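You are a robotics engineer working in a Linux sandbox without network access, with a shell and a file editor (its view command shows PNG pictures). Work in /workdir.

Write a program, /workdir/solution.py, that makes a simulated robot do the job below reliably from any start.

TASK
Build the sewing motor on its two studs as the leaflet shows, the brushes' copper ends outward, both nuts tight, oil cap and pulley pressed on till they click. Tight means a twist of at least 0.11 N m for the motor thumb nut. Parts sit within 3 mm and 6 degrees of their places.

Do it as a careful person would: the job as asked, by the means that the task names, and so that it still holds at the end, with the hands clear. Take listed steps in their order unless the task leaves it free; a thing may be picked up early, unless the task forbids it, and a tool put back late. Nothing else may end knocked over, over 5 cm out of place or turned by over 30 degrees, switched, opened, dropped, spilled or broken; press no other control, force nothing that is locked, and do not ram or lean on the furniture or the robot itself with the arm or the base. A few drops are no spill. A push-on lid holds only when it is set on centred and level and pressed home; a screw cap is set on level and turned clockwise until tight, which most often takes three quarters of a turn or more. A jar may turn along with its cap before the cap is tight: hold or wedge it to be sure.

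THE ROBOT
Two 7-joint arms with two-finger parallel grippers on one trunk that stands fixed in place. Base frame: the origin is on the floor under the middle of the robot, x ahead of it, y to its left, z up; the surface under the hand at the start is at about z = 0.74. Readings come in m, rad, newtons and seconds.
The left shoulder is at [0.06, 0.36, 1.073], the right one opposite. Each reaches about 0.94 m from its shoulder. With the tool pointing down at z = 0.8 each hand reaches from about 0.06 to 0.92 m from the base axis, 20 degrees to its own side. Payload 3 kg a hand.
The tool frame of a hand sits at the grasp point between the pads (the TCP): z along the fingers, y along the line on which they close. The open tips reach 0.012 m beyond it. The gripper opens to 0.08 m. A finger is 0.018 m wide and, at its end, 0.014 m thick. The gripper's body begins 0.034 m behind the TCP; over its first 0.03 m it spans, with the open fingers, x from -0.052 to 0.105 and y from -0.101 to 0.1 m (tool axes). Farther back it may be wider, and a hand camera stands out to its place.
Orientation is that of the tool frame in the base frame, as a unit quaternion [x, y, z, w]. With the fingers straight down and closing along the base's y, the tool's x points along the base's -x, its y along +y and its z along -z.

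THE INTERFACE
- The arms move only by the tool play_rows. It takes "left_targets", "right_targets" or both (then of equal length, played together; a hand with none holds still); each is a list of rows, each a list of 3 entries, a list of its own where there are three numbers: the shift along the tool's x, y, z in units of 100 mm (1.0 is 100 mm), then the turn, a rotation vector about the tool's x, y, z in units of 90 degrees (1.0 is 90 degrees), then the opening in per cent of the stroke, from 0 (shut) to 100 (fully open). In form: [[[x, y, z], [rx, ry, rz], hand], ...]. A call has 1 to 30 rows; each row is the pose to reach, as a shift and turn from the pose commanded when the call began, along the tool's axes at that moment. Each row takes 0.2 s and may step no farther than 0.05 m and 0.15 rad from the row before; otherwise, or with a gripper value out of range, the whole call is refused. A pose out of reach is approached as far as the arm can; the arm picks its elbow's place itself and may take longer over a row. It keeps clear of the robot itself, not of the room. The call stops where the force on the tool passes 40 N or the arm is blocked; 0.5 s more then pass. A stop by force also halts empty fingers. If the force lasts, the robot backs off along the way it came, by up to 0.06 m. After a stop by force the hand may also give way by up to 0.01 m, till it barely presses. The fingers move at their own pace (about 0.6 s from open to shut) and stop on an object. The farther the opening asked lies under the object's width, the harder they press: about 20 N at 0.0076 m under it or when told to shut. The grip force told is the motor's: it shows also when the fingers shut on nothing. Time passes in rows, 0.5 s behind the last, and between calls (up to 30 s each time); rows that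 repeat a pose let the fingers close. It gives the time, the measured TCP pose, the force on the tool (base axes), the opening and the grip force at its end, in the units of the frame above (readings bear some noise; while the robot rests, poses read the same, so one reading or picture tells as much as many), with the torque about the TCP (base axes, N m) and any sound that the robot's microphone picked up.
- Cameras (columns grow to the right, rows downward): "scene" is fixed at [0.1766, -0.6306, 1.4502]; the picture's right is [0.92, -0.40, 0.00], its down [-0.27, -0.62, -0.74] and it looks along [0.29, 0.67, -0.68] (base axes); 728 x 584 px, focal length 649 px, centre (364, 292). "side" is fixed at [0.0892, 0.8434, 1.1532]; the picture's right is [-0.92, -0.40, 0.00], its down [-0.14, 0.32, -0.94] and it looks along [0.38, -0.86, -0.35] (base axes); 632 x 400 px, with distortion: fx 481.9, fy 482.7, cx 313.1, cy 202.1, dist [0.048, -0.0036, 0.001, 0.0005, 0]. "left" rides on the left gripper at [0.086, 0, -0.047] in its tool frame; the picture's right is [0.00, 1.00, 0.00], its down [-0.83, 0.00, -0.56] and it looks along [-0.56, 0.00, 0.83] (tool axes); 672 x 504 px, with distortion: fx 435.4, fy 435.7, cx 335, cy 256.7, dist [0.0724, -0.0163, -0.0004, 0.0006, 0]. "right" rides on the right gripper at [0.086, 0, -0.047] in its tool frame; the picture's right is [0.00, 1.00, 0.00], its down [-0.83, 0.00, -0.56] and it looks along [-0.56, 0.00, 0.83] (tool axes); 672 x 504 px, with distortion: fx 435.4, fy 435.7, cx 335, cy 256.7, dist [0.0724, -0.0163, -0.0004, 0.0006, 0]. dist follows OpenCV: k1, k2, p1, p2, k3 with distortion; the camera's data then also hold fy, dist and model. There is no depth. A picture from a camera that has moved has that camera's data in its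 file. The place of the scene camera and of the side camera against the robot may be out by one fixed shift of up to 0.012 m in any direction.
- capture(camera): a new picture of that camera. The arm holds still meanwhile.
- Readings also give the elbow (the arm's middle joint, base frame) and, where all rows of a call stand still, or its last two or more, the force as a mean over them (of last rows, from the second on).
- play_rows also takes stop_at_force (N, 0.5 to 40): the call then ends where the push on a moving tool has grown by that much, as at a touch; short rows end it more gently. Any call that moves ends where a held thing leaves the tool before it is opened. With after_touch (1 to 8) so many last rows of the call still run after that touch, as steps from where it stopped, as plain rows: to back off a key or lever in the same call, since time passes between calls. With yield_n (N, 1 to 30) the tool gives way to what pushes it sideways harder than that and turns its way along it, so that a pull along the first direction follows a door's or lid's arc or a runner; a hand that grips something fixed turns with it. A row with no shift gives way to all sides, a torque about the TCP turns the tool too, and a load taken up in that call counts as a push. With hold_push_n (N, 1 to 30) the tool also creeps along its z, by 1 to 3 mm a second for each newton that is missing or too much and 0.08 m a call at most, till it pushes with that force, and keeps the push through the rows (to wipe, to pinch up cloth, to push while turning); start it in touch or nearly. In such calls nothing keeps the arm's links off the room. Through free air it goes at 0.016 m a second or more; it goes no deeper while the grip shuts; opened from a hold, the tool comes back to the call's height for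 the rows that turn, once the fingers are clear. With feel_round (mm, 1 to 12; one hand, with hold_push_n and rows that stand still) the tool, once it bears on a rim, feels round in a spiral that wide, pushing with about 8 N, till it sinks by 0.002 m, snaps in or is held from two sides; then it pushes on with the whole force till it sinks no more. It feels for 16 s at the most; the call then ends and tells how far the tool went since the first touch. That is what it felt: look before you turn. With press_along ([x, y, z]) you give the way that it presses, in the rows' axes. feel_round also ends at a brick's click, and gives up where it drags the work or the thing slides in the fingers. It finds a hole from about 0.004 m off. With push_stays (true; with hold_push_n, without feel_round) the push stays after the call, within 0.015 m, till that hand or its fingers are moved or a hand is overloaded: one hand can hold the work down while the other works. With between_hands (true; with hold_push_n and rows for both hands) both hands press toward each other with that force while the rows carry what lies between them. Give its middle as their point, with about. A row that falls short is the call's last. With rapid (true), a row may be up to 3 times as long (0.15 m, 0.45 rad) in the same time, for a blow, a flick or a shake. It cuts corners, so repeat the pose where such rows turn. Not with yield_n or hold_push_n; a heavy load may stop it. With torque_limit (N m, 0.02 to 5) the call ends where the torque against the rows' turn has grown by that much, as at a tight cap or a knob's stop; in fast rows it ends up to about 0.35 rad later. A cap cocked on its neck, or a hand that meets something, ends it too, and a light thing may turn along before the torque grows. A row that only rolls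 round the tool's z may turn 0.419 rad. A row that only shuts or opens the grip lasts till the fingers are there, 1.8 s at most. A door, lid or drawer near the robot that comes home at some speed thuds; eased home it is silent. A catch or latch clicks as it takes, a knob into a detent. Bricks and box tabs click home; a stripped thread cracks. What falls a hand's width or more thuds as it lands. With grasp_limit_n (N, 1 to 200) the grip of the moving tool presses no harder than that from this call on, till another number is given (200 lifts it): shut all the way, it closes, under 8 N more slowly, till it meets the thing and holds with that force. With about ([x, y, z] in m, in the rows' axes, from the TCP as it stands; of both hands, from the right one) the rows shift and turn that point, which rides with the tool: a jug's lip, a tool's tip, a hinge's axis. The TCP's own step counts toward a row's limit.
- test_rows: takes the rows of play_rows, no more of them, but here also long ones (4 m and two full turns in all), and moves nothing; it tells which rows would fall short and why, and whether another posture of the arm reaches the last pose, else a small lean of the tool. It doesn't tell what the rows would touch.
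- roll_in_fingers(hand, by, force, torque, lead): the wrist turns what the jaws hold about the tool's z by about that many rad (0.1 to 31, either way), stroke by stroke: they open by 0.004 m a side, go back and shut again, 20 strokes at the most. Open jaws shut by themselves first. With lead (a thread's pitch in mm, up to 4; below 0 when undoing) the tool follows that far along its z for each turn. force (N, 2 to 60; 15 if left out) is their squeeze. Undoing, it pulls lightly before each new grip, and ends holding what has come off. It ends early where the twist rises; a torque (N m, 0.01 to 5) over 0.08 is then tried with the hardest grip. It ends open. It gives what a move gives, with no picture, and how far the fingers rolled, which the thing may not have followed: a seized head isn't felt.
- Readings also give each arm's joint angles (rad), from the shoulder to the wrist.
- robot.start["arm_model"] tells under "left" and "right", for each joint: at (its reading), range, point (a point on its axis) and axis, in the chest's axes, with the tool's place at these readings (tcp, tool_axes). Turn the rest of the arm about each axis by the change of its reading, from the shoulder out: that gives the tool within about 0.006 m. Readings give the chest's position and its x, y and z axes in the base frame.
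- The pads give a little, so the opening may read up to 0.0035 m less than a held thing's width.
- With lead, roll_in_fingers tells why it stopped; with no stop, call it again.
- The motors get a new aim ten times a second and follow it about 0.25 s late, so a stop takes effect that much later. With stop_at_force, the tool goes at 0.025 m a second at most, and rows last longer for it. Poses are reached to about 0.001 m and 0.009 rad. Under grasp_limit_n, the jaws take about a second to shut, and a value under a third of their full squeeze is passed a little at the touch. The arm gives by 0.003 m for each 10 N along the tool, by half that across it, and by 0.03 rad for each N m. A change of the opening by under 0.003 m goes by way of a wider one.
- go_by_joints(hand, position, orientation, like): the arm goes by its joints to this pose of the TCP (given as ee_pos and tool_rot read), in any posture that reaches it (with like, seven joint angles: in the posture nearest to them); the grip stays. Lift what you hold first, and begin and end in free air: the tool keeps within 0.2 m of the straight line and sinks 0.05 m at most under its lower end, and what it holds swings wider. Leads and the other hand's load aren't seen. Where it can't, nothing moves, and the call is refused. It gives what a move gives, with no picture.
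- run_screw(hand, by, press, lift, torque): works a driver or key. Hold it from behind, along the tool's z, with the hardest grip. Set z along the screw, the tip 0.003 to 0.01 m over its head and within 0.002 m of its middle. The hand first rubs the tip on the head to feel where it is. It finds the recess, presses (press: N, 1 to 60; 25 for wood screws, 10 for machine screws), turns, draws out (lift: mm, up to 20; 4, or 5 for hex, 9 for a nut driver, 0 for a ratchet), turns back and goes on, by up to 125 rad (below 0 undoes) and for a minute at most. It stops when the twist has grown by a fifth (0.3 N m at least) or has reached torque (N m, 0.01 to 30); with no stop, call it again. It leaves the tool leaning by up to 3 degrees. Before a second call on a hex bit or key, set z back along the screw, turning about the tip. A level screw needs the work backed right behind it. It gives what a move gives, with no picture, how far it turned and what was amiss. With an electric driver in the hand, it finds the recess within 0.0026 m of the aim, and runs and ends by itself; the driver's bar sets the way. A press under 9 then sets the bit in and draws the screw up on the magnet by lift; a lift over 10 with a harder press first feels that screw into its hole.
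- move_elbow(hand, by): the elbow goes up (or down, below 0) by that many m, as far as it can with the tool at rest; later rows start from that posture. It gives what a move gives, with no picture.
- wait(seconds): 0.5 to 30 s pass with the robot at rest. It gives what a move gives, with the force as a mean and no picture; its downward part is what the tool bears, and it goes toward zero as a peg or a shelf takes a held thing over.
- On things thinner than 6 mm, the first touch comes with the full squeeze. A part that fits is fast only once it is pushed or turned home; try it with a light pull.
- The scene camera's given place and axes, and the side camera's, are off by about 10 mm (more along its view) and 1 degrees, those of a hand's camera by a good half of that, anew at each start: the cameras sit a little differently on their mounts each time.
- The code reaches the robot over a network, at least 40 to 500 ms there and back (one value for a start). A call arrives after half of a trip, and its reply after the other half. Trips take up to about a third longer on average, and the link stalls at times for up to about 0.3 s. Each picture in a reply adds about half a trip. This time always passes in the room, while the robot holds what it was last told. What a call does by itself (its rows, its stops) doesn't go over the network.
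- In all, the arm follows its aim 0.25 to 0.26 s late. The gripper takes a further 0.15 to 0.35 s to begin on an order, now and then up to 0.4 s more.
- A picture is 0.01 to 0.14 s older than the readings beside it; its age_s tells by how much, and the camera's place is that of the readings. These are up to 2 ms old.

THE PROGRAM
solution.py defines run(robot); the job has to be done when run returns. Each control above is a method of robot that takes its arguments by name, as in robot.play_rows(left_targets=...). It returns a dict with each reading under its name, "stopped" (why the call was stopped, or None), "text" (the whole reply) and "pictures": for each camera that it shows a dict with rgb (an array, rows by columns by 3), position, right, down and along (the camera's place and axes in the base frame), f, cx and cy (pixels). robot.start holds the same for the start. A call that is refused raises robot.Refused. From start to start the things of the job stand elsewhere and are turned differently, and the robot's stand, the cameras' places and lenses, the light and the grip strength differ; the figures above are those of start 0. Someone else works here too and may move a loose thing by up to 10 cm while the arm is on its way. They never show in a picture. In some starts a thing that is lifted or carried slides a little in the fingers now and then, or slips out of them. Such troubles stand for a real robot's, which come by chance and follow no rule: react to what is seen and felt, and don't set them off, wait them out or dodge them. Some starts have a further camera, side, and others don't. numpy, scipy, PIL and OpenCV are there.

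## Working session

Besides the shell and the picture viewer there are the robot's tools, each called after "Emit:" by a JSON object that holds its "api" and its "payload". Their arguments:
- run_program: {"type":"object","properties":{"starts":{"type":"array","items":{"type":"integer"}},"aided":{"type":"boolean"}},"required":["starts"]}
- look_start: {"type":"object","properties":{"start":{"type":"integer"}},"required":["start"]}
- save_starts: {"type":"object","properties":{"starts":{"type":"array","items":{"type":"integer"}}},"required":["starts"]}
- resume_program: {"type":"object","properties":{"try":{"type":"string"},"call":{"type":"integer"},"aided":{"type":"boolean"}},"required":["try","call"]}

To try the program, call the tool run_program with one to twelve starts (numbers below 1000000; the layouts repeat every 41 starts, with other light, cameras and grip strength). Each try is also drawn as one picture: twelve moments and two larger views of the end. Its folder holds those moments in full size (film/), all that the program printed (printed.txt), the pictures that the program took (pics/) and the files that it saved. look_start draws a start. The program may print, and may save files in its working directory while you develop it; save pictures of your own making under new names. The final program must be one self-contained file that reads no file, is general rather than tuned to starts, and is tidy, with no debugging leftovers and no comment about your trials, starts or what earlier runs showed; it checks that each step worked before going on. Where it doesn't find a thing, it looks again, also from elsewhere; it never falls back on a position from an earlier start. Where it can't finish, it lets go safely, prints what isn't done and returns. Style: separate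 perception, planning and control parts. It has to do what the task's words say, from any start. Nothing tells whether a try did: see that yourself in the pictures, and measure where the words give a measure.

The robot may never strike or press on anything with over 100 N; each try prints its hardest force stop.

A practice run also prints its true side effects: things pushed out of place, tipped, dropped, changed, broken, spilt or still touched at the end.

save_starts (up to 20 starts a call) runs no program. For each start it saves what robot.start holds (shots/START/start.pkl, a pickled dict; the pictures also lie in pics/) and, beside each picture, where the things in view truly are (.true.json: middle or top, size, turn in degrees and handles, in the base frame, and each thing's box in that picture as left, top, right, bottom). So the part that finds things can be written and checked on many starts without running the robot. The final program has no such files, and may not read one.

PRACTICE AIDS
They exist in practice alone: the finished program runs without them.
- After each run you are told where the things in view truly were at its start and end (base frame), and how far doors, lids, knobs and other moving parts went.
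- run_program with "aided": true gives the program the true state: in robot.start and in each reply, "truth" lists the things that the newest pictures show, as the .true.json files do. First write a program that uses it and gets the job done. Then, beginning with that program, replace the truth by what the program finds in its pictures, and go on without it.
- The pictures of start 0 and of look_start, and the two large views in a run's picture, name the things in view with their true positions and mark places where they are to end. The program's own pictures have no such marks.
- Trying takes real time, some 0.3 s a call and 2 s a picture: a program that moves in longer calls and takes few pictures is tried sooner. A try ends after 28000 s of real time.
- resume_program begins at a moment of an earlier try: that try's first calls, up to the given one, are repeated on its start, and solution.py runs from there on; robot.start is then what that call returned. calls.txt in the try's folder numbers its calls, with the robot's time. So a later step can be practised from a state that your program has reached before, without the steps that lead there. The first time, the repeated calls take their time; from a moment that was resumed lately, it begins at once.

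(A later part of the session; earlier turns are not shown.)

Emit:
{"api": "run_program", "payload": {"starts": [41,42,44,45,46,47,49,55,57,65,66,71], "aided": true}}

```text
start 41: the program ran to its end; ended at 235 s after 154 calls; force stops 0; side effects: none; picture: runs/041_start41/film.png
truly, at the start (base frame, m): lower end shield middle [0.434, 0.063, 0.825], turned 60.0 degrees; bearing bush middle [0.33, 0.176, 0.759], turned 177.0 degrees; felt oil wick middle [0.38, 0.226, 0.761], turned -90.0 degrees; bearing bush middle [0.493, -0.333, 0.759], turned 28.0 degrees; felt oil wick middle [0.38, -0.146, 0.761], turned -90.0 degrees; brush plate middle [0.414, 0.423, 0.76], turned -178.0 degrees; carbon brush middle [0.574, 0.054, 0.758], turned -53.0 degrees; carbon brush middle [0.586, 0.289, 0.758], turned 24.0 degrees; field stack middle [0.341, 0.341, 0.776], turned 170.0 degrees; armature middle [0.467, 0.315, 0.769], turned 1.0 degrees; cooling fan middle [0.46, -0.085, 0.762], turned -90.0 degrees; thrust washer middle [0.46, -0.155, 0.763], turned -90.0 degrees; upper end shield middle [0.309, -0.237, 0.761], turned 90.0 degrees; stud sleeve middle [0.38, -0.21, 0.761], turned -90.0 degrees; stud sleeve middle [0.38, -0.27, 0.761], turned -90.0 degrees; oil cap middle [0.323, -0.142, 0.757], turned -38.0 degrees
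truly, at the end (base frame, m): lower end shield middle [0.434, 0.063, 0.825], turned 60.0 degrees; bearing bush middle [0.353, 0.085, 0.759], turned 112.0 degrees; felt oil wick middle [0.38, 0.226, 0.761], turned -90.0 degrees; bearing bush middle [0.434, 0.063, 0.784], turned -19.0 degrees; felt oil wick middle [0.38, -0.146, 0.761], turned -90.0 degrees; brush plate middle [0.414, 0.423, 0.76], turned -178.0 degrees; carbon brush middle [0.574, 0.054, 0.758], turned -53.0 degrees; carbon brush middle [0.586, 0.289, 0.758], turned 24.0 degrees; field stack middle [0.341, 0.341, 0.776], turned 170.0 degrees; armature middle [0.467, 0.315, 0.769], turned 1.0 degrees; cooling fan middle [0.46, -0.085, 0.762], turned -90.0 degrees; thrust washer middle [0.46, -0.155, 0.763], turned -90.0 degrees; upper end shield middle [0.309, -0.237, 0.761], turned 90.0 degrees; stud sleeve middle [0.38, -0.21, 0.761], turned -90.0 degrees; stud sleeve middle [0.38, -0.27, 0.761], turned -90.0 degrees; oil cap middle [0.323, -0.142, 0.757], turned -38.0 degrees
[ 154  235] RESULT True []

start 42: the program ran to its end; ended at 173 s after 105 calls; force stops 0; side effects: none; picture: runs/041_start42/film.png
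truly, at the start (base frame, m): lower end shield middle [0.615, 0.039, 0.825], turned -105.0 degrees; bearing bush middle [0.435, 0.208, 0.759], turned 88.0 degrees; felt oil wick middle [0.48, 0.226, 0.761], turned -90.0 degrees; bearing bush middle [0.541, 0.133, 0.759], turned 129.0 degrees; felt oil wick middle [0.48, -0.146, 0.761], turned -90.0 degrees; brush plate middle [0.575, 0.381, 0.76], turned 105.0 degrees; carbon brush middle [0.696, 0.088, 0.758], turned -107.0 degrees; carbon brush middle [0.553, 0.201, 0.758], turned 12.0 degrees; field stack middle [0.465, 0.415, 0.776], turned 162.0 degrees; armature middle [0.48, 0.171, 0.769], turned -111.0 degrees; cooling fan middle [0.56, -0.085, 0.762], turned -90.0 degrees; thrust washer middle [0.56, -0.155, 0.763], turned -90.0 degrees; upper end shield middle [0.65, -0.18, 0.764], turned -168.0 degrees; stud sleeve middle [0.48, -0.21, 0.761], turned -90.0 degrees; stud sleeve middle [0.48, -0.27, 0.761], turned -90.0 degrees; oil cap middle [0.455, 0.1, 0.757], turned -1.0 degrees
truly, at the end (base frame, m): lower end shield middle [0.615, 0.039, 0.825], turned -105.0 degrees; bearing bush middle [0.615, 0.039, 0.784], turned 87.0 degrees; felt oil wick middle [0.48, 0.226, 0.761], turned -90.0 degrees; bearing bush middle [0.541, 0.133, 0.759], turned 129.0 degrees; felt oil wick middle [0.48, -0.146, 0.761], turned -90.0 degrees; brush plate middle [0.575, 0.381, 0.76], turned 105.0 degrees; carbon brush middle [0.696, 0.088, 0.758], turned -107.0 degrees; carbon brush middle [0.553, 0.201, 0.758], turned 12.0 degrees; field stack middle [0.465, 0.415, 0.776], turned 162.0 degrees; armature middle [0.48, 0.171, 0.769], turned -111.0 degrees; cooling fan middle [0.56, -0.085, 0.762], turned -90.0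 degrees; thrust washer middle [0.56, -0.155, 0.763], turned -90.0 degrees; upper end shield middle [0.65, -0.18, 0.764], turned -168.0 degrees; stud sleeve middle [0.48, -0.21, 0.761], turned -90.0 degrees; stud sleeve middle [0.48, -0.27, 0.761], turned -90.0 degrees; oil cap middle [0.455, 0.1, 0.757], turned -1.0 degrees
[ 105  173] RESULT True []

start 44: the program ran to its end; ended at 211 s after 146 calls; force stops 0; side effects: none; picture: runs/041_start44/film.png
truly, at the start (base frame, m): lower end shield middle [0.336, -0.004, 0.825], turned -16.0 degrees; bearing bush middle [0.284, -0.113, 0.759], turned 43.0 degrees; felt oil wick middle [0.33, 0.176, 0.761], turned -90.0 degrees; bearing bush middle [0.471, 0.171, 0.759], turned 29.0 degrees; felt oil wick middle [0.33, -0.196, 0.761], turned -90.0 degrees; brush plate middle [0.445, 0.346, 0.76], turned -95.0 degrees; carbon brush middle [0.243, 0.169, 0.746], turned 103.0 degrees; carbon brush middle [0.543, 0.045, 0.758], turned -9.0 degrees; field stack middle [0.482, -0.026, 0.776], turned 72.0 degrees; armature middle [0.519, 0.31, 0.77], turned -96.0 degrees; cooling fan middle [0.41, -0.135, 0.762], turned -90.0 degrees; thrust washer middle [0.41, -0.205, 0.763], turned -90.0 degrees; upper end shield middle [0.528, -0.14, 0.764], turned 95.0 degrees; stud sleeve middle [0.33, -0.26, 0.761], turned -90.0 degrees; stud sleeve middle [0.33, -0.32, 0.761], turned -90.0 degrees; oil cap middle [0.254, -0.34, 0.751], turned -69.0 degrees
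truly, at the end (base frame, m): lower end shield middle [0.336, -0.004, 0.825], turned -16.0 degrees; bearing bush middle [0.284, -0.113, 0.759], turned 43.0 degrees; felt oil wick middle [0.33, 0.176, 0.761], turned -90.0 degrees; bearing bush middle [0.336, -0.003, 0.787], turned 74.0 degrees; felt oil wick middle [0.33, -0.196, 0.761], turned -90.0 degrees; brush plate middle [0.445, 0.346, 0.76], turned -95.0 degrees; carbon brush middle [0.243, 0.169, 0.746], turned 103.0 degrees; carbon brush middle [0.543, 0.045, 0.758], turned -9.0 degrees; field stack middle [0.482, -0.026, 0.776], turned 72.0 degrees; armature middle [0.519, 0.31, 0.77], turned -96.0 degrees; cooling fan middle [0.41, -0.135, 0.762], turned -90.0 degrees; thrust washer middle [0.41, -0.205, 0.763], turned -90.0 degrees; upper end shield middle [0.528, -0.14, 0.764], turned 95.0 degrees; stud sleeve middle [0.33, -0.26, 0.761], turned -90.0 degrees; stud sleeve middle [0.33, -0.32, 0.761], turned -90.0 degrees; oil cap middle [0.254, -0.34, 0.751], turned -69.0 degrees
[ 146  211] RESULT True []

start 45: the program ran to its end; ended at 259 s after 158 calls; force stops 0; side effects: none; picture: runs/041_start45/film.png
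truly, at the start (base frame, m): lower end shield middle [0.479, 0.072, 0.825], turned -36.0 degrees; bearing bush middle [0.338, 0.501, 0.748], turned 180.0 degrees; felt oil wick middle [0.33, 0.276, 0.761], turned -90.0 degrees; bearing bush middle [0.237, 0.274, 0.747], turned -26.0 degrees; felt oil wick middle [0.33, -0.096, 0.761], turned -90.0 degrees; brush plate middle [0.482, -0.08, 0.76], turned -82.0 degrees; carbon brush middle [0.291, 0.136, 0.758], turned -111.0 degrees; carbon brush middle [0.464, 0.425, 0.758], turned 72.0 degrees; field stack middle [0.401, 0.216, 0.776], turned 129.0 degrees; armature middle [0.413, 0.405, 0.769], turned -34.0 degrees; cooling fan middle [0.41, -0.035, 0.762], turned -90.0 degrees; thrust washer middle [0.41, -0.105, 0.763], turned -90.0 degrees; upper end shield middle [0.595, -0.232, 0.76], turned 126.0 degrees; stud sleeve middle [0.33, -0.16, 0.761], turned -90.0 degrees; stud sleeve middle [0.33, -0.22, 0.761], turned -90.0 degrees; oil cap middle [0.369, 0.037, 0.757], turned 139.0 degrees
truly, at the end (base frame, m): lower end shield middle [0.479, 0.072, 0.825], turned -36.0 degrees; bearing bush middle [0.338, 0.501, 0.748], turned 180.0 degrees; felt oil wick middle [0.33, 0.276, 0.761], turned -90.0 degrees; bearing bush middle [0.479, 0.072, 0.784], turned 31.0 degrees; felt oil wick middle [0.33, -0.096, 0.761], turned -90.0 degrees; brush plate middle [0.482, -0.08, 0.76], turned -82.0 degrees; carbon brush middle [0.291, 0.136, 0.758], turned -111.0 degrees; carbon brush middle [0.464, 0.425, 0.758], turned 72.0 degrees; field stack middle [0.401, 0.216, 0.776], turned 129.0 degrees; armature middle [0.413, 0.405, 0.769], turned -34.0 degrees; cooling fan middle [0.41, -0.035, 0.762], turned -90.0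 degrees; thrust washer middle [0.41, -0.105, 0.763], turned -90.0 degrees; upper end shield middle [0.595, -0.232, 0.76], turned 126.0 degrees; stud sleeve middle [0.33, -0.16, 0.761], turned -90.0 degrees; stud sleeve middle [0.33, -0.22, 0.761], turned -90.0 degrees; oil cap middle [0.369, 0.037, 0.757], turned 139.0 degrees
[ 158  258] RESULT True []

start 46: the program ran to its end; ended at 294 s after 168 calls; force stops 0; side effects: none; picture: runs/041_start46/film.png
truly, at the start (base frame, m): lower end shield middle [0.416, 0.08, 0.825], turned 29.0 degrees; bearing bush middle [0.513, 0.303, 0.759], turned 23.0 degrees; felt oil wick middle [0.33, 0.276, 0.761], turned -90.0 degrees; bearing bush middle [0.454, -0.017, 0.759], turned -23.0 degrees; felt oil wick middle [0.33, -0.096, 0.761], turned -90.0 degrees; brush plate middle [0.259, 0.426, 0.757], turned 23.0 degrees; carbon brush middle [0.506, 0.335, 0.758], turned -57.0 degrees; carbon brush middle [0.362, 0.473, 0.758], turned -46.0 degrees; field stack middle [0.255, 0.162, 0.773], turned 155.0 degrees; armature middle [0.474, 0.442, 0.769], turned 146.0 degrees; cooling fan middle [0.41, -0.035, 0.762], turned -90.0 degrees; thrust washer middle [0.41, -0.105, 0.763], turned -90.0 degrees; upper end shield middle [0.419, -0.196, 0.764], turned -90.0 degrees; stud sleeve middle [0.33, -0.16, 0.761], turned -90.0 degrees; stud sleeve middle [0.33, -0.22, 0.761], turned -90.0 degrees; oil cap middle [0.365, -0.305, 0.757], turned 106.0 degrees
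truly, at the end (base frame, m): lower end shield middle [0.416, 0.08, 0.825], turned 29.0 degrees; bearing bush middle [0.415, 0.08, 0.788], turned -13.0 degrees; felt oil wick middle [0.33, 0.276, 0.761], turned -90.0 degrees; bearing bush middle [0.454, -0.017, 0.759], turned -23.0 degrees; felt oil wick middle [0.33, -0.096, 0.761], turned -90.0 degrees; brush plate middle [0.259, 0.426, 0.757], turned 23.0 degrees; carbon brush middle [0.506, 0.335, 0.758], turned -57.0 degrees; carbon brush middle [0.362, 0.473, 0.758], turned -46.0 degrees; field stack middle [0.255, 0.162, 0.773], turned 155.0 degrees; armature middle [0.474, 0.442, 0.769], turned 146.0 degrees; cooling fan middle [0.41, -0.035, 0.762], turned -90.0 degrees; thrust washer middle [0.41, -0.105, 0.763], turned -90.0 degrees; upper end shield middle [0.419, -0.196, 0.764], turned -90.0 degrees; stud sleeve middle [0.33, -0.16, 0.761], turned -90.0 degrees; stud sleeve middle [0.33, -0.22, 0.761], turned -90.0 degrees; oil cap middle [0.365, -0.305, 0.757], turned 106.0 degrees
[ 168  294] RESULT True ["the lower bush doesn't seem to be home"]

start 47: the program ran to its end; ended at 236 s after 153 calls; force stops 0; side effects: none; picture: runs/041_start47/film.png
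truly, at the start (base frame, m): lower end shield middle [0.521, 0.036, 0.825], turned -14.0 degrees; bearing bush middle [0.448, 0.275, 0.759], turned 151.0 degrees; felt oil wick middle [0.38, 0.176, 0.761], turned -90.0 degrees; bearing bush middle [0.365, -0.355, 0.759], turned 150.0 degrees; felt oil wick middle [0.38, -0.196, 0.761], turned -90.0 degrees; brush plate middle [0.386, 0.339, 0.76], turned 176.0 degrees; carbon brush middle [0.527, 0.302, 0.758], turned -4.0 degrees; carbon brush middle [0.321, 0.252, 0.758], turned -37.0 degrees; field stack middle [0.567, 0.173, 0.776], turned -84.0 degrees; armature middle [0.362, -0.026, 0.769], turned 170.0 degrees; cooling fan middle [0.46, -0.135, 0.762], turned -90.0 degrees; thrust washer middle [0.46, -0.205, 0.763], turned -90.0 degrees; upper end shield middle [0.517, -0.315, 0.764], turned 46.0 degrees; stud sleeve middle [0.38, -0.26, 0.761], turned -90.0 degrees; stud sleeve middle [0.38, -0.32, 0.761], turned -90.0 degrees; oil cap middle [0.314, -0.212, 0.754], turned 16.0 degrees
truly, at the end (base frame, m): lower end shield middle [0.521, 0.036, 0.825], turned -14.0 degrees; bearing bush middle [0.522, 0.036, 0.788], turned 81.0 degrees; felt oil wick middle [0.38, 0.176, 0.761], turned -90.0 degrees; bearing bush middle [0.365, -0.355, 0.759], turned 150.0 degrees; felt oil wick middle [0.38, -0.196, 0.761], turned -90.0 degrees; brush plate middle [0.386, 0.339, 0.76], turned 176.0 degrees; carbon brush middle [0.527, 0.302, 0.758], turned -4.0 degrees; carbon brush middle [0.321, 0.252, 0.758], turned -37.0 degrees; field stack middle [0.567, 0.173, 0.776], turned -84.0 degrees; armature middle [0.362, -0.026, 0.769], turned 170.0 degrees; cooling fan middle [0.46, -0.135, 0.762], turned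 -90.0 degrees; thrust washer middle [0.46, -0.205, 0.763], turned -90.0 degrees; upper end shield middle [0.517, -0.315, 0.764], turned 46.0 degrees; stud sleeve middle [0.38, -0.26, 0.761], turned -90.0 degrees; stud sleeve middle [0.38, -0.32, 0.761], turned -90.0 degrees; oil cap middle [0.314, -0.212, 0.754], turned 16.0 degrees
[ 153  236] RESULT True ["the lower bush doesn't seem to be home"]

start 49: the program ran to its end; ended at 264 s after 163 calls; force stops 0; side effects: none; picture: runs/041_start49/film.png
truly, at the start (base frame, m): lower end shield middle [0.498, 0.084, 0.825], turned -100.0 degrees; bearing bush middle [0.379, 0.068, 0.759], turned -15.0 degrees; felt oil wick middle [0.38, 0.226, 0.761], turned -90.0 degrees; bearing bush middle [0.423, -0.008, 0.759], turned 35.0 degrees; felt oil wick middle [0.38, -0.146, 0.761], turned -90.0 degrees; brush plate middle [0.346, -0.04, 0.76], turned -81.0 degrees; carbon brush middle [0.304, 0.395, 0.746], turned 28.0 degrees; carbon brush middle [0.455, 0.358, 0.758], turned -156.0 degrees; field stack middle [0.448, 0.279, 0.776], turned 0.0 degrees; armature middle [0.48, 0.405, 0.769], turned -93.0 degrees; cooling fan middle [0.46, -0.085, 0.762], turned -90.0 degrees; thrust washer middle [0.46, -0.155, 0.763], turned -90.0 degrees; upper end shield middle [0.583, -0.069, 0.764], turned 90.0 degrees; stud sleeve middle [0.38, -0.21, 0.761], turned -90.0 degrees; stud sleeve middle [0.38, -0.27, 0.761], turned -90.0 degrees; oil cap middle [0.324, -0.241, 0.757], turned -128.0 degrees
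truly, at the end (base frame, m): lower end shield middle [0.498, 0.084, 0.825], turned -100.0 degrees; bearing bush middle [0.497, 0.084, 0.788], turned 107.0 degrees; felt oil wick middle [0.38, 0.226, 0.761], turned -90.0 degrees; bearing bush middle [0.423, -0.008, 0.759], turned 35.0 degrees; felt oil wick middle [0.38, -0.146, 0.761], turned -90.0 degrees; brush plate middle [0.346, -0.04, 0.76], turned -81.0 degrees; carbon brush middle [0.304, 0.395, 0.746], turned 28.0 degrees; carbon brush middle [0.455, 0.358, 0.758], turned -156.0 degrees; field stack middle [0.448, 0.279, 0.776], turned 0.0 degrees; armature middle [0.48, 0.405, 0.769], turned -93.0 degrees; cooling fan middle [0.46, -0.085, 0.762], turned -90.0 degrees; thrust washer middle [0.46, -0.155, 0.763], turned -90.0 degrees; upper end shield middle [0.583, -0.069, 0.764], turned 90.0 degrees; stud sleeve middle [0.38, -0.21, 0.761], turned -90.0 degrees; stud sleeve middle [0.38, -0.27, 0.761], turned -90.0 degrees; oil cap middle [0.324, -0.241, 0.757], turned -128.0 degrees
[ 163  264] RESULT True ["the lower bush doesn't seem to be home"]

start 55: the program ran to its end; ended at 231 s after 156 calls; force stops 0; side effects: none; picture: runs/041_start55/film.png
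truly, at the start (base frame, m): lower end shield middle [0.5, 0.028, 0.825], turned -28.0 degrees; bearing bush middle [0.324, 0.258, 0.759], turned 117.0 degrees; felt oil wick middle [0.33, 0.176, 0.761], turned -90.0 degrees; bearing bush middle [0.518, -0.326, 0.759], turned -4.0 degrees; felt oil wick middle [0.33, -0.196, 0.761], turned -90.0 degrees; brush plate middle [0.553, 0.264, 0.76], turned -48.0 degrees; carbon brush middle [0.434, 0.288, 0.758], turned 57.0 degrees; carbon brush middle [0.373, 0.304, 0.758], turned -142.0 degrees; field stack middle [0.403, 0.225, 0.776], turned -81.0 degrees; armature middle [0.272, 0.053, 0.769], turned -61.0 degrees; cooling fan middle [0.41, -0.135, 0.762], turned -90.0 degrees; thrust washer middle [0.41, -0.205, 0.763], turned -90.0 degrees; upper end shield middle [0.545, -0.255, 0.764], turned -88.0 degrees; stud sleeve middle [0.33, -0.26, 0.761], turned -90.0 degrees; stud sleeve middle [0.33, -0.32, 0.761], turned -90.0 degrees; oil cap middle [0.327, -0.069, 0.757], turned 134.0 degrees
truly, at the end (base frame, m): lower end shield middle [0.5, 0.028, 0.825], turned -28.0 degrees; bearing bush middle [0.499, 0.028, 0.787], turned 31.0 degrees; felt oil wick middle [0.33, 0.176, 0.761], turned -90.0 degrees; bearing bush middle [0.518, -0.326, 0.759], turned -4.0 degrees; felt oil wick middle [0.33, -0.196, 0.761], turned -90.0 degrees; brush plate middle [0.553, 0.264, 0.76], turned -48.0 degrees; carbon brush middle [0.434, 0.288, 0.758], turned 57.0 degrees; carbon brush middle [0.373, 0.304, 0.758], turned -142.0 degrees; field stack middle [0.403, 0.225, 0.776], turned -81.0 degrees; armature middle [0.272, 0.053, 0.769], turned -61.0 degrees; cooling fan middle [0.41, -0.135, 0.762], turned -90.0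 degrees; thrust washer middle [0.41, -0.205, 0.763], turned -90.0 degrees; upper end shield middle [0.545, -0.255, 0.764], turned -88.0 degrees; stud sleeve middle [0.33, -0.26, 0.761], turned -90.0 degrees; stud sleeve middle [0.33, -0.32, 0.761], turned -90.0 degrees; oil cap middle [0.327, -0.069, 0.757], turned 134.0 degrees
[ 156  230] RESULT True ["the lower bush doesn't seem to be home"]

start 57: the program ran to its end; ended at 204 s after 138 calls; force stops 0; side effects: none; picture: runs/041_start57/film.png
truly, at the start (base frame, m): lower end shield middle [0.412, 0.077, 0.825], turned 98.0 degrees; bearing bush middle [0.433, -0.054, 0.759], turned 162.0 degrees; felt oil wick middle [0.33, 0.176, 0.761], turned -90.0 degrees; bearing bush middle [0.374, -0.046, 0.759], turned -140.0 degrees; felt oil wick middle [0.33, -0.196, 0.761], turned -90.0 degrees; brush plate middle [0.439, 0.333, 0.76], turned -176.0 degrees; carbon brush middle [0.342, 0.073, 0.758], turned 177.0 degrees; carbon brush middle [0.55, 0.289, 0.758], turned 176.0 degrees; field stack middle [0.535, -0.035, 0.776], turned 42.0 degrees; armature middle [0.281, 0.315, 0.769], turned 125.0 degrees; cooling fan middle [0.41, -0.135, 0.762], turned -90.0 degrees; thrust washer middle [0.41, -0.205, 0.763], turned -90.0 degrees; upper end shield middle [0.309, -0.08, 0.764], turned -176.0 degrees; stud sleeve middle [0.33, -0.26, 0.761], turned -90.0 degrees; stud sleeve middle [0.33, -0.32, 0.761], turned -90.0 degrees; oil cap middle [0.451, -0.34, 0.757], turned 95.0 degrees
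truly, at the end (base frame, m): lower end shield middle [0.412, 0.077, 0.825], turned 98.0 degrees; bearing bush middle [0.412, 0.077, 0.784], turned -51.0 degrees; felt oil wick middle [0.33, 0.176, 0.761], turned -90.0 degrees; bearing bush middle [0.374, -0.046, 0.759], turned -140.0 degrees; felt oil wick middle [0.33, -0.196, 0.761], turned -90.0 degrees; brush plate middle [0.439, 0.333, 0.76], turned -176.0 degrees; carbon brush middle [0.342, 0.073, 0.758], turned 177.0 degrees; carbon brush middle [0.55, 0.289, 0.758], turned 176.0 degrees; field stack middle [0.535, -0.035, 0.776], turned 42.0 degrees; armature middle [0.281, 0.315, 0.769], turned 125.0 degrees; cooling fan middle [0.41, -0.135, 0.762], turned -90.0 degrees; thrust washer middle [0.41, -0.205, 0.763], turned -90.0 degrees; upper end shield middle [0.309, -0.08, 0.764], turned -176.0 degrees; stud sleeve middle [0.33, -0.26, 0.761], turned -90.0 degrees; stud sleeve middle [0.33, -0.32, 0.761], turned -90.0 degrees; oil cap middle [0.451, -0.34, 0.757], turned 95.0 degrees
[ 138  203] RESULT True []

start 65: the program ran to its end; ended at 165 s after 121 calls; force stops 0; side effects: none; picture: runs/041_start65/film.png
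truly, at the start (base frame, m): lower end shield middle [0.399, -0.034, 0.825], turned 164.0 degrees; bearing bush middle [0.329, 0.076, 0.759], turned -144.0 degrees; felt oil wick middle [0.38, 0.126, 0.761], turned -90.0 degrees; bearing bush middle [0.594, -0.226, 0.759], turned 64.0 degrees; felt oil wick middle [0.38, -0.246, 0.761], turned -90.0 degrees; brush plate middle [0.546, 0.084, 0.76], turned -142.0 degrees; carbon brush middle [0.443, 0.241, 0.758], turned 174.0 degrees; carbon brush middle [0.373, 0.304, 0.758], turned 99.0 degrees; field stack middle [0.588, 0.206, 0.776], turned 21.0 degrees; armature middle [0.392, 0.069, 0.769], turned 134.0 degrees; cooling fan middle [0.46, -0.185, 0.762], turned -90.0 degrees; thrust washer middle [0.46, -0.255, 0.763], turned -90.0 degrees; upper end shield middle [0.462, -0.323, 0.764], turned 7.0 degrees; stud sleeve middle [0.38, -0.31, 0.761], turned -90.0 degrees; stud sleeve middle [0.38, -0.37, 0.761], turned -90.0 degrees; oil cap middle [0.394, -0.131, 0.757], turned -26.0 degrees
truly, at the end (base frame, m): lower end shield middle [0.399, -0.034, 0.825], turned 164.0 degrees; bearing bush middle [0.399, -0.034, 0.784], turned -141.0 degrees; felt oil wick middle [0.38, 0.126, 0.761], turned -90.0 degrees; bearing bush middle [0.594, -0.226, 0.759], turned 64.0 degrees; felt oil wick middle [0.38, -0.246, 0.761], turned -90.0 degrees; brush plate middle [0.546, 0.084, 0.76], turned -142.0 degrees; carbon brush middle [0.443, 0.241, 0.758], turned 174.0 degrees; carbon brush middle [0.373, 0.304, 0.758], turned 99.0 degrees; field stack middle [0.588, 0.206, 0.776], turned 21.0 degrees; armature middle [0.392, 0.069, 0.769], turned 134.0 degrees; cooling fan middle [0.46, -0.185, 0.762], turned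 -90.0 degrees; thrust washer middle [0.46, -0.255, 0.763], turned -90.0 degrees; upper end shield middle [0.462, -0.323, 0.764], turned 7.0 degrees; stud sleeve middle [0.38, -0.31, 0.761], turned -90.0 degrees; stud sleeve middle [0.38, -0.37, 0.761], turned -90.0 degrees; oil cap middle [0.394, -0.131, 0.757], turned -26.0 degrees
[ 121  164] RESULT True []

start 66: the program ran to its end; ended at 236 s after 149 calls; force stops 0; side effects: none; picture: runs/041_start66/film.png
truly, at the start (base frame, m): lower end shield middle [0.633, 0.037, 0.825], turned -93.0 degrees; bearing bush middle [0.458, 0.281, 0.759], turned -9.0 degrees; felt oil wick middle [0.43, 0.176, 0.761], turned -90.0 degrees; bearing bush middle [0.471, -0.084, 0.759], turned 123.0 degrees; felt oil wick middle [0.43, -0.196, 0.761], turned -90.0 degrees; brush plate middle [0.519, -0.007, 0.76], turned -111.0 degrees; carbon brush middle [0.387, 0.072, 0.758], turned -156.0 degrees; carbon brush middle [0.395, 0.117, 0.758], turned -130.0 degrees; field stack middle [0.552, 0.347, 0.776], turned -2.0 degrees; armature middle [0.444, 0.017, 0.769], turned -148.0 degrees; cooling fan middle [0.51, -0.135, 0.762], turned -90.0 degrees; thrust washer middle [0.51, -0.205, 0.763], turned -90.0 degrees; upper end shield middle [0.589, -0.197, 0.764], turned -24.0 degrees; stud sleeve middle [0.43, -0.26, 0.761], turned -90.0 degrees; stud sleeve middle [0.43, -0.32, 0.761], turned -90.0 degrees; oil cap middle [0.553, -0.398, 0.757], turned 84.0 degrees
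truly, at the end (base frame, m): lower end shield middle [0.633, 0.037, 0.825], turned -93.0 degrees; bearing bush middle [0.458, 0.281, 0.759], turned -9.0 degrees; felt oil wick middle [0.43, 0.176, 0.761], turned -90.0 degrees; bearing bush middle [0.634, 0.037, 0.787], turned -143.0 degrees; felt oil wick middle [0.43, -0.196, 0.761], turned -90.0 degrees; brush plate middle [0.519, -0.007, 0.76], turned -111.0 degrees; carbon brush middle [0.387, 0.072, 0.758], turned -156.0 degrees; carbon brush middle [0.395, 0.117, 0.758], turned -130.0 degrees; field stack middle [0.552, 0.347, 0.776], turned -2.0 degrees; armature middle [0.444, 0.017, 0.769], turned -148.0 degrees; cooling fan middle [0.51, -0.135, 0.762], turned -90.0 degrees; thrust washer middle [0.51, -0.205, 0.763], turned -90.0 degrees; upper end shield middle [0.589, -0.197, 0.764], turned -24.0 degrees; stud sleeve middle [0.43, -0.26, 0.761], turned -90.0 degrees; stud sleeve middle [0.43, -0.32, 0.761], turned -90.0 degrees; oil cap middle [0.553, -0.398, 0.757], turned 84.0 degrees
[ 149  236] RESULT True []

start 71: the program ran to its end; ended at 260 s after 168 calls; force stops 0; side effects: none; picture: runs/041_start71/film.png
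truly, at the start (base frame, m): lower end shield middle [0.56, 0.019, 0.825], turned -16.0 degrees; bearing bush middle [0.464, 0.12, 0.759], turned -171.0 degrees; felt oil wick middle [0.38, 0.326, 0.761], turned -90.0 degrees; bearing bush middle [0.434, -0.123, 0.759], turned 38.0 degrees; felt oil wick middle [0.38, -0.046, 0.761], turned -90.0 degrees; brush plate middle [0.45, 0.497, 0.76], turned 64.0 degrees; carbon brush middle [0.5, 0.238, 0.758], turned -89.0 degrees; carbon brush middle [0.568, 0.433, 0.758], turned -68.0 degrees; field stack middle [0.528, 0.313, 0.776], turned 77.0 degrees; armature middle [0.527, 0.169, 0.769], turned -16.0 degrees; cooling fan middle [0.46, 0.015, 0.762], turned -90.0 degrees; thrust washer middle [0.46, -0.055, 0.763], turned -90.0 degrees; upper end shield middle [0.396, 0.198, 0.764], turned -15.0 degrees; stud sleeve middle [0.38, -0.11, 0.761], turned -90.0 degrees; stud sleeve middle [0.38, -0.17, 0.761], turned -90.0 degrees; oil cap middle [0.602, -0.145, 0.757], turned -27.0 degrees
truly, at the end (base frame, m): lower end shield middle [0.56, 0.019, 0.825], turned -17.0 degrees; bearing bush middle [0.561, 0.019, 0.787], turned 175.0 degrees; felt oil wick middle [0.38, 0.326, 0.761], turned -90.0 degrees; bearing bush middle [0.434, -0.123, 0.759], turned 38.0 degrees; felt oil wick middle [0.38, -0.046, 0.761], turned -90.0 degrees; brush plate middle [0.45, 0.497, 0.76], turned 64.0 degrees; carbon brush middle [0.5, 0.238, 0.758], turned -89.0 degrees; carbon brush middle [0.568, 0.433, 0.758], turned -68.0 degrees; field stack middle [0.528, 0.313, 0.776], turned 76.0 degrees; armature middle [0.527, 0.169, 0.769], turned -16.0 degrees; cooling fan middle [0.46, 0.015, 0.762], turned -90.0 degrees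; thrust washer middle [0.46, -0.055, 0.763], turned -90.0 degrees; upper end shield middle [0.396, 0.198, 0.764], turned -15.0 degrees; stud sleeve middle [0.38, -0.11, 0.761], turned -90.0 degrees; stud sleeve middle [0.38, -0.17, 0.761], turned -90.0 degrees; oil cap middle [0.602, -0.145, 0.757], turned -27.0 degrees
[ 168  260] RESULT True ["the lower bush doesn't seem to be home"]
```

```bash
cd /workdir; for d in runs/041_*; do echo "## $d"; grep -E "OFFSET|seated|STROKE|RESULT|lower bush:|    \. |BUG|Error" $d/log.txt | sed -e 's/  */ /g' -e 's/bearing bush at \[[^]]*\]//' -e 's/ T \[[^]]*\]//' -e 's/FORCE.*/FORCE/'| cut -c1-120; done
```

```text
## runs/041_start41
[ 63 95] OFFSET [0.31 0.96 0. ]
[ 95 154] . go_by_joints z188.2 F [-0.1 -0.4 -0.9] stopped (right hand): the held thing left the tool; the commanded pos
[ 96 155] lower bush: the bearing bush slipped out
[ 101 162] seated  tilt 1 yaw 60 m0.05 truth-[-81.2 21.8 -25.6] tilt0 off [0.1 0.1 0.6]
[ 106 171] seated  tilt 0 yaw 60 m0.03 truth-[-81. 21.5 -25.4] tilt0 off [0.1 0.1 0.4]
[ 106 171] lower bush: the lower bush isn't in its place
[ 154 235] seated  tilt 1 yaw 60 m0.61 truth-[-0.3 0. 0.3] tilt0 off [ 0.1 -0.1 -0.3]
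[ 154 235] RESULT True []
## runs/041_start42
[ 63 101] OFFSET [ 1.17 -0.42 0. ]
[ 105 173] seated  tilt 1 yaw 76 m0.58 truth-[ 0.2 0. -0.1] tilt0 off [ 0. -0. 0.1]
[ 105 173] RESULT True []
## runs/041_start44
[ 58 74] OFFSET [1.14 0.28 0. ]
[ 116 163] seated  tilt 34 yaw 60 m0.67 truth-[ 0.1 -0.2 0.3] tilt34 off [-1.6 -2. 4.9]
[ 123 173] seated  tilt 34 yaw 40 m0.50 truth-[-0.1 -0.5 0.7] tilt34 off [-1.7 -1.5 4.5]
[ 129 182] seated  tilt 34 yaw 36 m0.56 truth-[ 0.5 -0.6 0.4] tilt34 off [-2.3 -1.3 4.8]
[ 129 182] STROKE axis [-0.22 -0.52 0.83] way [ 0. 15. 0.] tcp [ 1. 32. 54.]
[ 133 194] . play_rows z54.2 F [-0.7 0.5 0.6] stopped in row 4 (left hand): FORCE
[ 140 203] seated  tilt 29 yaw 80 m0.53 truth-[-0.5 -0.4 -0.5] tilt30 off [-0.9 -2. 4.4]
[ 146 211] seated  tilt 1 yaw 164 m0.47 truth-[0.3 1. 4.7] tilt30 off [-0.1 -0.1 -1.7]
[ 146 211] RESULT True []
## runs/041_start45
[ 62 89] OFFSET [ 0.64 -1.39 0. ]
[ 102 171] . play_rows z16.1 F [ 0.4 0. -0.4] stopped in row 8 (right hand): FORCE
[ 138 221] seated  tilt 31 yaw -100 m0.52 truth-[ 0.2 -0.1 -0.6] tilt32 off [1. 2.3 4.5]
[ 143 228] seated  tilt 37 yaw -119 m0.63 truth-[-1.7 -0.4 0.1] tilt32 off [4.7 2.5 4.3]
[ 148 236] seated  tilt 32 yaw -100 m0.57 truth-[ 0. 0. -0.4] tilt32 off [0.1 2.4 4.5]
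[ 148 236] STROKE axis [0.05 0.61 0.79] way [ -0. -15. 0.] tcp [ 1. -32. 54.]
[ 158 258] seated  tilt 0 yaw 144 m0.58 truth-[ 0.1 0. -0.4] tilt0 off [-0. -0. 0.4]
[ 158 258] RESULT True []
## runs/041_start46
[ 59 100] OFFSET [1.16 0.13 0. ]
[ 93 172] . play_rows z100.7 F [-0.3 0.3 -0.3] stopped in row 21 (left hand): FORCE
[ 95 175] . play_rows z90.0 F [-2.4 -0.5 2.5] stopped in row 4 (left hand): FORCE
[ 97 177] . play_rows z90.0 F [-2.6 0.6 1.4] stopped in row 2 (left hand): FORCE
[ 99 180] . play_rows z90.0 F [-1.5 -1.8 -0.5] stopped in row 3 (left hand): FORCE
[ 101 182] . play_rows z90.1 F [-0.3 -0.2 -1.1] stopped in row 2 (left hand): FORCE
[ 103 186] . play_rows z69.3 F [ 0.2 -0.6 0.1] stopped in row 7 (left hand): FORCE
[ 105 188] . play_rows z68.9 F [-1.1 0. -0.5] stopped in row 3 (left hand): FORCE
[ 132 218] seated  tilt 1 yaw 29 m0.24 truth-[-0.3 -0.2 5.6] tilt53 off [ 0. -0. -1.6]
[ 137 226] seated  tilt 55 yaw -141 m0.53 truth-[-0. 0.4 0.4] tilt53 off [4.9 2.1 6.6]
[ 142 235] seated  tilt 1 yaw 29 m0.28 truth-[-0.5 -0.6 3.9] tilt53 off [0.2 0.2 0.1]
[ 142 235] STROKE axis [-0.82 -0.01 0.57] way [0. 0. 0.] tcp [ -1. -47. 54.]
[ 145 247] . play_rows z57.8 F [-0.8 -0.3 -0.6] stopped in row 27 (left hand): FORCE
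[ 150 255] seated  tilt 48 yaw -141 m0.56 truth-[-0.6 0.6 0.4] tilt48 off [4. 1.8 5.9]
[ 155 264] seated  tilt 48 yaw -140 m0.52 truth-[-0.2 -0.5 0.7] tilt48 off [3.2 3.1 5.6]
[ 155 264] STROKE axis [-0.75 -0. 0.66] way [0. 0. 0.] tcp [-1. 47. 54.]
[ 158 276] . play_rows z60.9 F [-0.8 1. 2.2] stopped in row 27 (left hand): FORCE
[ 163 284] seated  tilt 48 yaw -141 m0.55 truth-[-0.7 0.5 0.4] tilt48 off [4. 1.8 5.9]
[ 168 294] seated  tilt 48 yaw -140 m0.53 truth-[-0.3 -0.3 0.4] tilt48 off [3.3 2.7 5.9]
[ 168 294] RESULT True ["the lower bush doesn't seem to be home"]
## runs/041_start47
[ 62 82] OFFSET [ 0.87 -0.61 0. ]
[ 114 167] seated  tilt 2 yaw 166 m0.24 truth-[ 0.9 0.1 -1.3] tilt60 off [-0.1 0.1 5.3]
[ 119 173] seated  tilt 60 yaw -19 m0.51 truth-[0.4 0.3 0.2] tilt60 off [-4.5 2.7 7.2]
[ 124 182] seated  tilt 60 yaw -21 m0.49 truth-[0.6 1.6 0.7] tilt60 off [-5. 1.4 6.7]
[ 124 182] STROKE axis [-0.83 0.23 0.51] way [ -0. -15. 0.] tcp [ 1. -32. 54.]
[ 129 194] . play_rows z55.0 F [-0.8 -0.7 2. ] stopped in row 3 (right hand): FORCE
[ 135 202] seated  tilt 55 yaw -19 m0.51 truth-[ 0.2 -0. 0.2] tilt55 off [-4.6 1.9 6.8]
[ 140 210] seated  tilt 56 yaw -20 m0.50 truth-[1. 1.8 0.8] tilt55 off [-5.5 -0.1 6.3]
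[ 140 210] STROKE axis [-0.81 0.07 0.58] way [0. 0. 0.] tcp [ 1. 47. 54.]
[ 143 221] . play_rows z60.8 F [ 0.6 -0.6 1.5] stopped in row 27 (right hand): FORCE
[ 148 228] seated  tilt 53 yaw -18 m0.47 truth-[0. 0.1 0.3] tilt54 off [-4.5 1.7 6.5]
[ 153 236] seated  tilt 55 yaw -20 m0.50 truth-[0.8 1.2 0.5] tilt54 off [-5.3 0.6 6.5]
[ 153 236] RESULT True ["the lower bush doesn't seem to be home"]
## runs/041_start49
[ 65 91] OFFSET [ 1.23 -0.85 0. ]
[ 109 172] . play_rows z57.8 F [-1.1 -1.6 0.7] stopped in row 2 (right hand): FORCE
[ 112 175] . play_rows z57.6 F [-1.3 -1.4 2.3] stopped in row 2 (right hand): FORCE
[ 125 189] seated  tilt 56 yaw -142 m0.52 truth-[-0.6 -0.5 0.5] tilt53 off [4.5 3.3 6.6]
[ 130 196] seated  tilt 54 yaw -145 m0.73 truth-[-0.6 0. 0.1] tilt53 off [4.6 2.6 6.8]
[ 135 205] seated  tilt 1 yaw 80 m0.20 truth-[-1.1 -0.7 5. ] tilt53 off [ 0.1 0.2 -1. ]
[ 135 205] STROKE axis [-0.53 0.62 0.58] way [ -0. -15. 0.] tcp [ 1. -32. 54.]
[ 139 217] . play_rows z56.4 F [0.2 0. 0.4] stopped in row 5 (right hand): FORCE
[ 145 226] seated  tilt 41 yaw -139 m0.64 truth-[-0.2 0.1 0.5] tilt40 off [3.2 2. 5.3]
[ 150 235] seated  tilt 47 yaw -160 m0.48 truth-[0. 0.7 0.3] tilt40 off [4. 1.2 5.9]
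[ 150 235] STROKE axis [-0.44 0.5 0.75] way [ 0. -15. 0.] tcp [ 1. 62. 54.]
[ 153 246] . play_rows z62.6 F [0.2 0. 0.4] stopped in row 27 (right hand): FORCE
[ 158 254] seated  tilt 42 yaw -168 m0.62 truth-[-0.3 0.5 0.2] tilt40 off [3.4 1.6 5.6]
[ 163 264] seated  tilt 47 yaw -160 m0.50 truth-[-0.4 0.5 0.1] tilt40 off [4.4 1.1 6.1]
[ 163 264] RESULT True ["the lower bush doesn't seem to be home"]
## runs/041_start55
[ 63 81] OFFSET [-1.49 -0.41 0. ]
[ 118 163] seated  tilt 1 yaw 152 m0.20 truth-[-1. 0.5 -1. ] tilt27 off [-0. -0.1 4. ]
[ 123 169] seated  tilt 26 yaw 161 m0.67 truth-[ 0.2 0.4 -0.3] tilt27 off [ 1.8 -0.6 4. ]
[ 128 177] seated  tilt 27 yaw 158 m0.58 truth-[ 0. 0. -0.2] tilt27 off [ 2. -0.4 4. ]
[ 128 177] STROKE axis [0.42 0.15 0.9 ] way [0. 0. 0.] tcp [ 1. -47. 54.]
[ 131 188] . play_rows z56.2 F [-0.4 0.1 0.3] stopped in row 27 (right hand): FORCE
[ 136 195] seated  tilt 25 yaw 161 m0.67 truth-[ 0.5 0.5 -0.5] tilt26 off [ 1.4 -0.7 4.2]
[ 141 203] seated  tilt 24 yaw 160 m0.60 truth-[ 0.4 0.1 -0.2] tilt26 off [ 1.6 -0.3 3.8]
[ 141 203] STROKE axis [0.39 0.17 0.91] way [0. 0. 0.] tcp [ 1. 47. 54.]
[ 145 214] . play_rows z60.9 F [ 0. -1.1 1.6] stopped in row 27 (right hand): FORCE
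[ 150 222] seated  tilt 25 yaw 179 m0.67 truth-[ 0.6 0.3 -0.3] tilt26 off [ 1.5 -0.5 3.9]
[ 156 230] seated  tilt 26 yaw 161 m0.52 truth-[-0.3 -0. -0.3] tilt26 off [ 2. -0.4 4. ]
[ 156 230] RESULT True ["the lower bush doesn't seem to be home"]
## runs/041_start57
[ 62 85] OFFSET [ 0.68 -1.18 0. ]
[ 118 166] seated  tilt 30 yaw -160 m0.58 truth-[-0.2 1. -0.7] tilt30 off [2.3 0.5 4.6]
[ 123 173] seated  tilt 38 yaw -158 m0.63 truth-[-0.9 1. -0.2] tilt30 off [ 4.4 -0.1 4.7]
[ 128 182] seated  tilt 31 yaw -160 m0.52 truth-[-0.6 -0. -0.5] tilt30 off [2.6 1.4 4.5]
[ 128 182] STROKE axis [-0.04 0.61 0.79] way [ 0. -15. 0.] tcp [ 1. -32. 54.]
[ 138 203] seated  tilt 0 yaw 98 m0.66 truth-[ 0.2 0. -0.2] tilt0 off [0. 0.1 0.2]
[ 138 203] RESULT True []
## runs/041_start65
[ 63 81] OFFSET [-1.04 0.15 0. ]
[ 121 164] seated  tilt 1 yaw 164 m0.58 truth-[ 0. -0.1 -0. ] tilt0 off [-0. -0. 0.]
[ 121 164] RESULT True []
## runs/041_start66
[ 60 79] OFFSET [-0.62 0.66 0. ]
[ 109 158] seated  tilt 0 yaw 87 m0.24 truth-[ 0.9 0.7 -3.2] tilt48 off [0.2 0.1 7.2]
[ 114 165] seated  tilt 47 yaw 40 m0.57 truth-[0.1 0.1 0.5] tilt48 off [-3.2 -2.5 5.7]
[ 119 173] seated  tilt 48 yaw 22 m0.58 truth-[ 0.5 -0.3 0.3] tilt48 off [-3.8 -1.9 5.9]
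[ 119 173] STROKE axis [ 0.46 -0.58 0.67] way [-0. 15. 0.] tcp [ 1. 32. 54.]
[ 122 183] . play_rows z59.2 F [-0.7 -0.8 2.1] stopped in row 27 (right hand): FORCE
[ 127 191] seated  tilt 46 yaw 40 m0.63 truth-[0. 0.1 0.4] tilt48 off [-2.8 -2.4 5.7]
[ 132 200] seated  tilt 48 yaw 49 m0.58 truth-[ 0.5 -0. 0.2] tilt48 off [-3.6 -2.3 6.1]
[ 132 200] STROKE axis [ 0.47 -0.54 0.69] way [ 0. 15. 0.] tcp [-1. 32. 54.]
[ 137 217] . play_rows z55.7 F [ 0.1 -0.2 0.5] stopped in row 5 (right hand): FORCE
[ 144 227] seated  tilt 34 yaw 20 m0.53 truth-[ 0.6 -0.4 -0.7] tilt36 off [-3. -0.5 4.9]
[ 149 236] seated  tilt 1 yaw 86 m0.45 truth-[ 1.2 -0.3 4.2] tilt36 off [ 0.2 -0.1 -1.2]
[ 149 236] RESULT True []
## runs/041_start71
[ 62 92] OFFSET [1.2 0.28 0. ]
[ 128 184] seated  tilt 47 yaw 1 m0.62 truth-[-0.4 -0.3 0.1] tilt47 off [-3.8 -0.4 6.1]
[ 133 191] seated  tilt 47 yaw 0 m0.56 truth-[-0.5 -0.7 0.4] tilt47 off [-3.6 0.2 5.8]
[ 138 200] seated  tilt 48 yaw 0 m0.62 truth-[-0.1 0.2 0.4] tilt47 off [-4.1 -0.8 5.9]
[ 138 200] STROKE axis [-0.67 -0.27 0.69] way [ 0. 15. 0.] tcp [ 1. -62. 54.]
[ 143 213] . play_rows z59.0 F [-0.6 -0.4 -0.2] stopped in row 5 (right hand): FORCE
[ 149 222] seated  tilt 35 yaw -20 m0.61 truth-[-0.5 0.4 -0.5] tilt36 off [-2.7 0.6 4.7]
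[ 154 231] seated  tilt 35 yaw -21 m0.57 truth-[-0.2 0.1 -0.6] tilt36 off [-2.8 0.7 4.9]
[ 154 231] STROKE axis [-0.58 -0.01 0.82] way [0. 0. 0.] tcp [ 1. 47. 54.]
[ 158 243] . play_rows z60.4 F [-0.1 -1.1 0.3] stopped in row 27 (right hand): FORCE
[ 163 251] seated  tilt 35 yaw 1 m0.58 truth-[-0.2 0.4 -0.4] tilt36 off [-2.8 0.6 4.7]
[ 168 260] seated  tilt 36 yaw -18 m0.55 truth-[-0.2 0. -0.6] tilt36 off [-2.9 0.8 4.9]
[ 168 260] RESULT True ["the lower bush doesn't seem to be home"]
```

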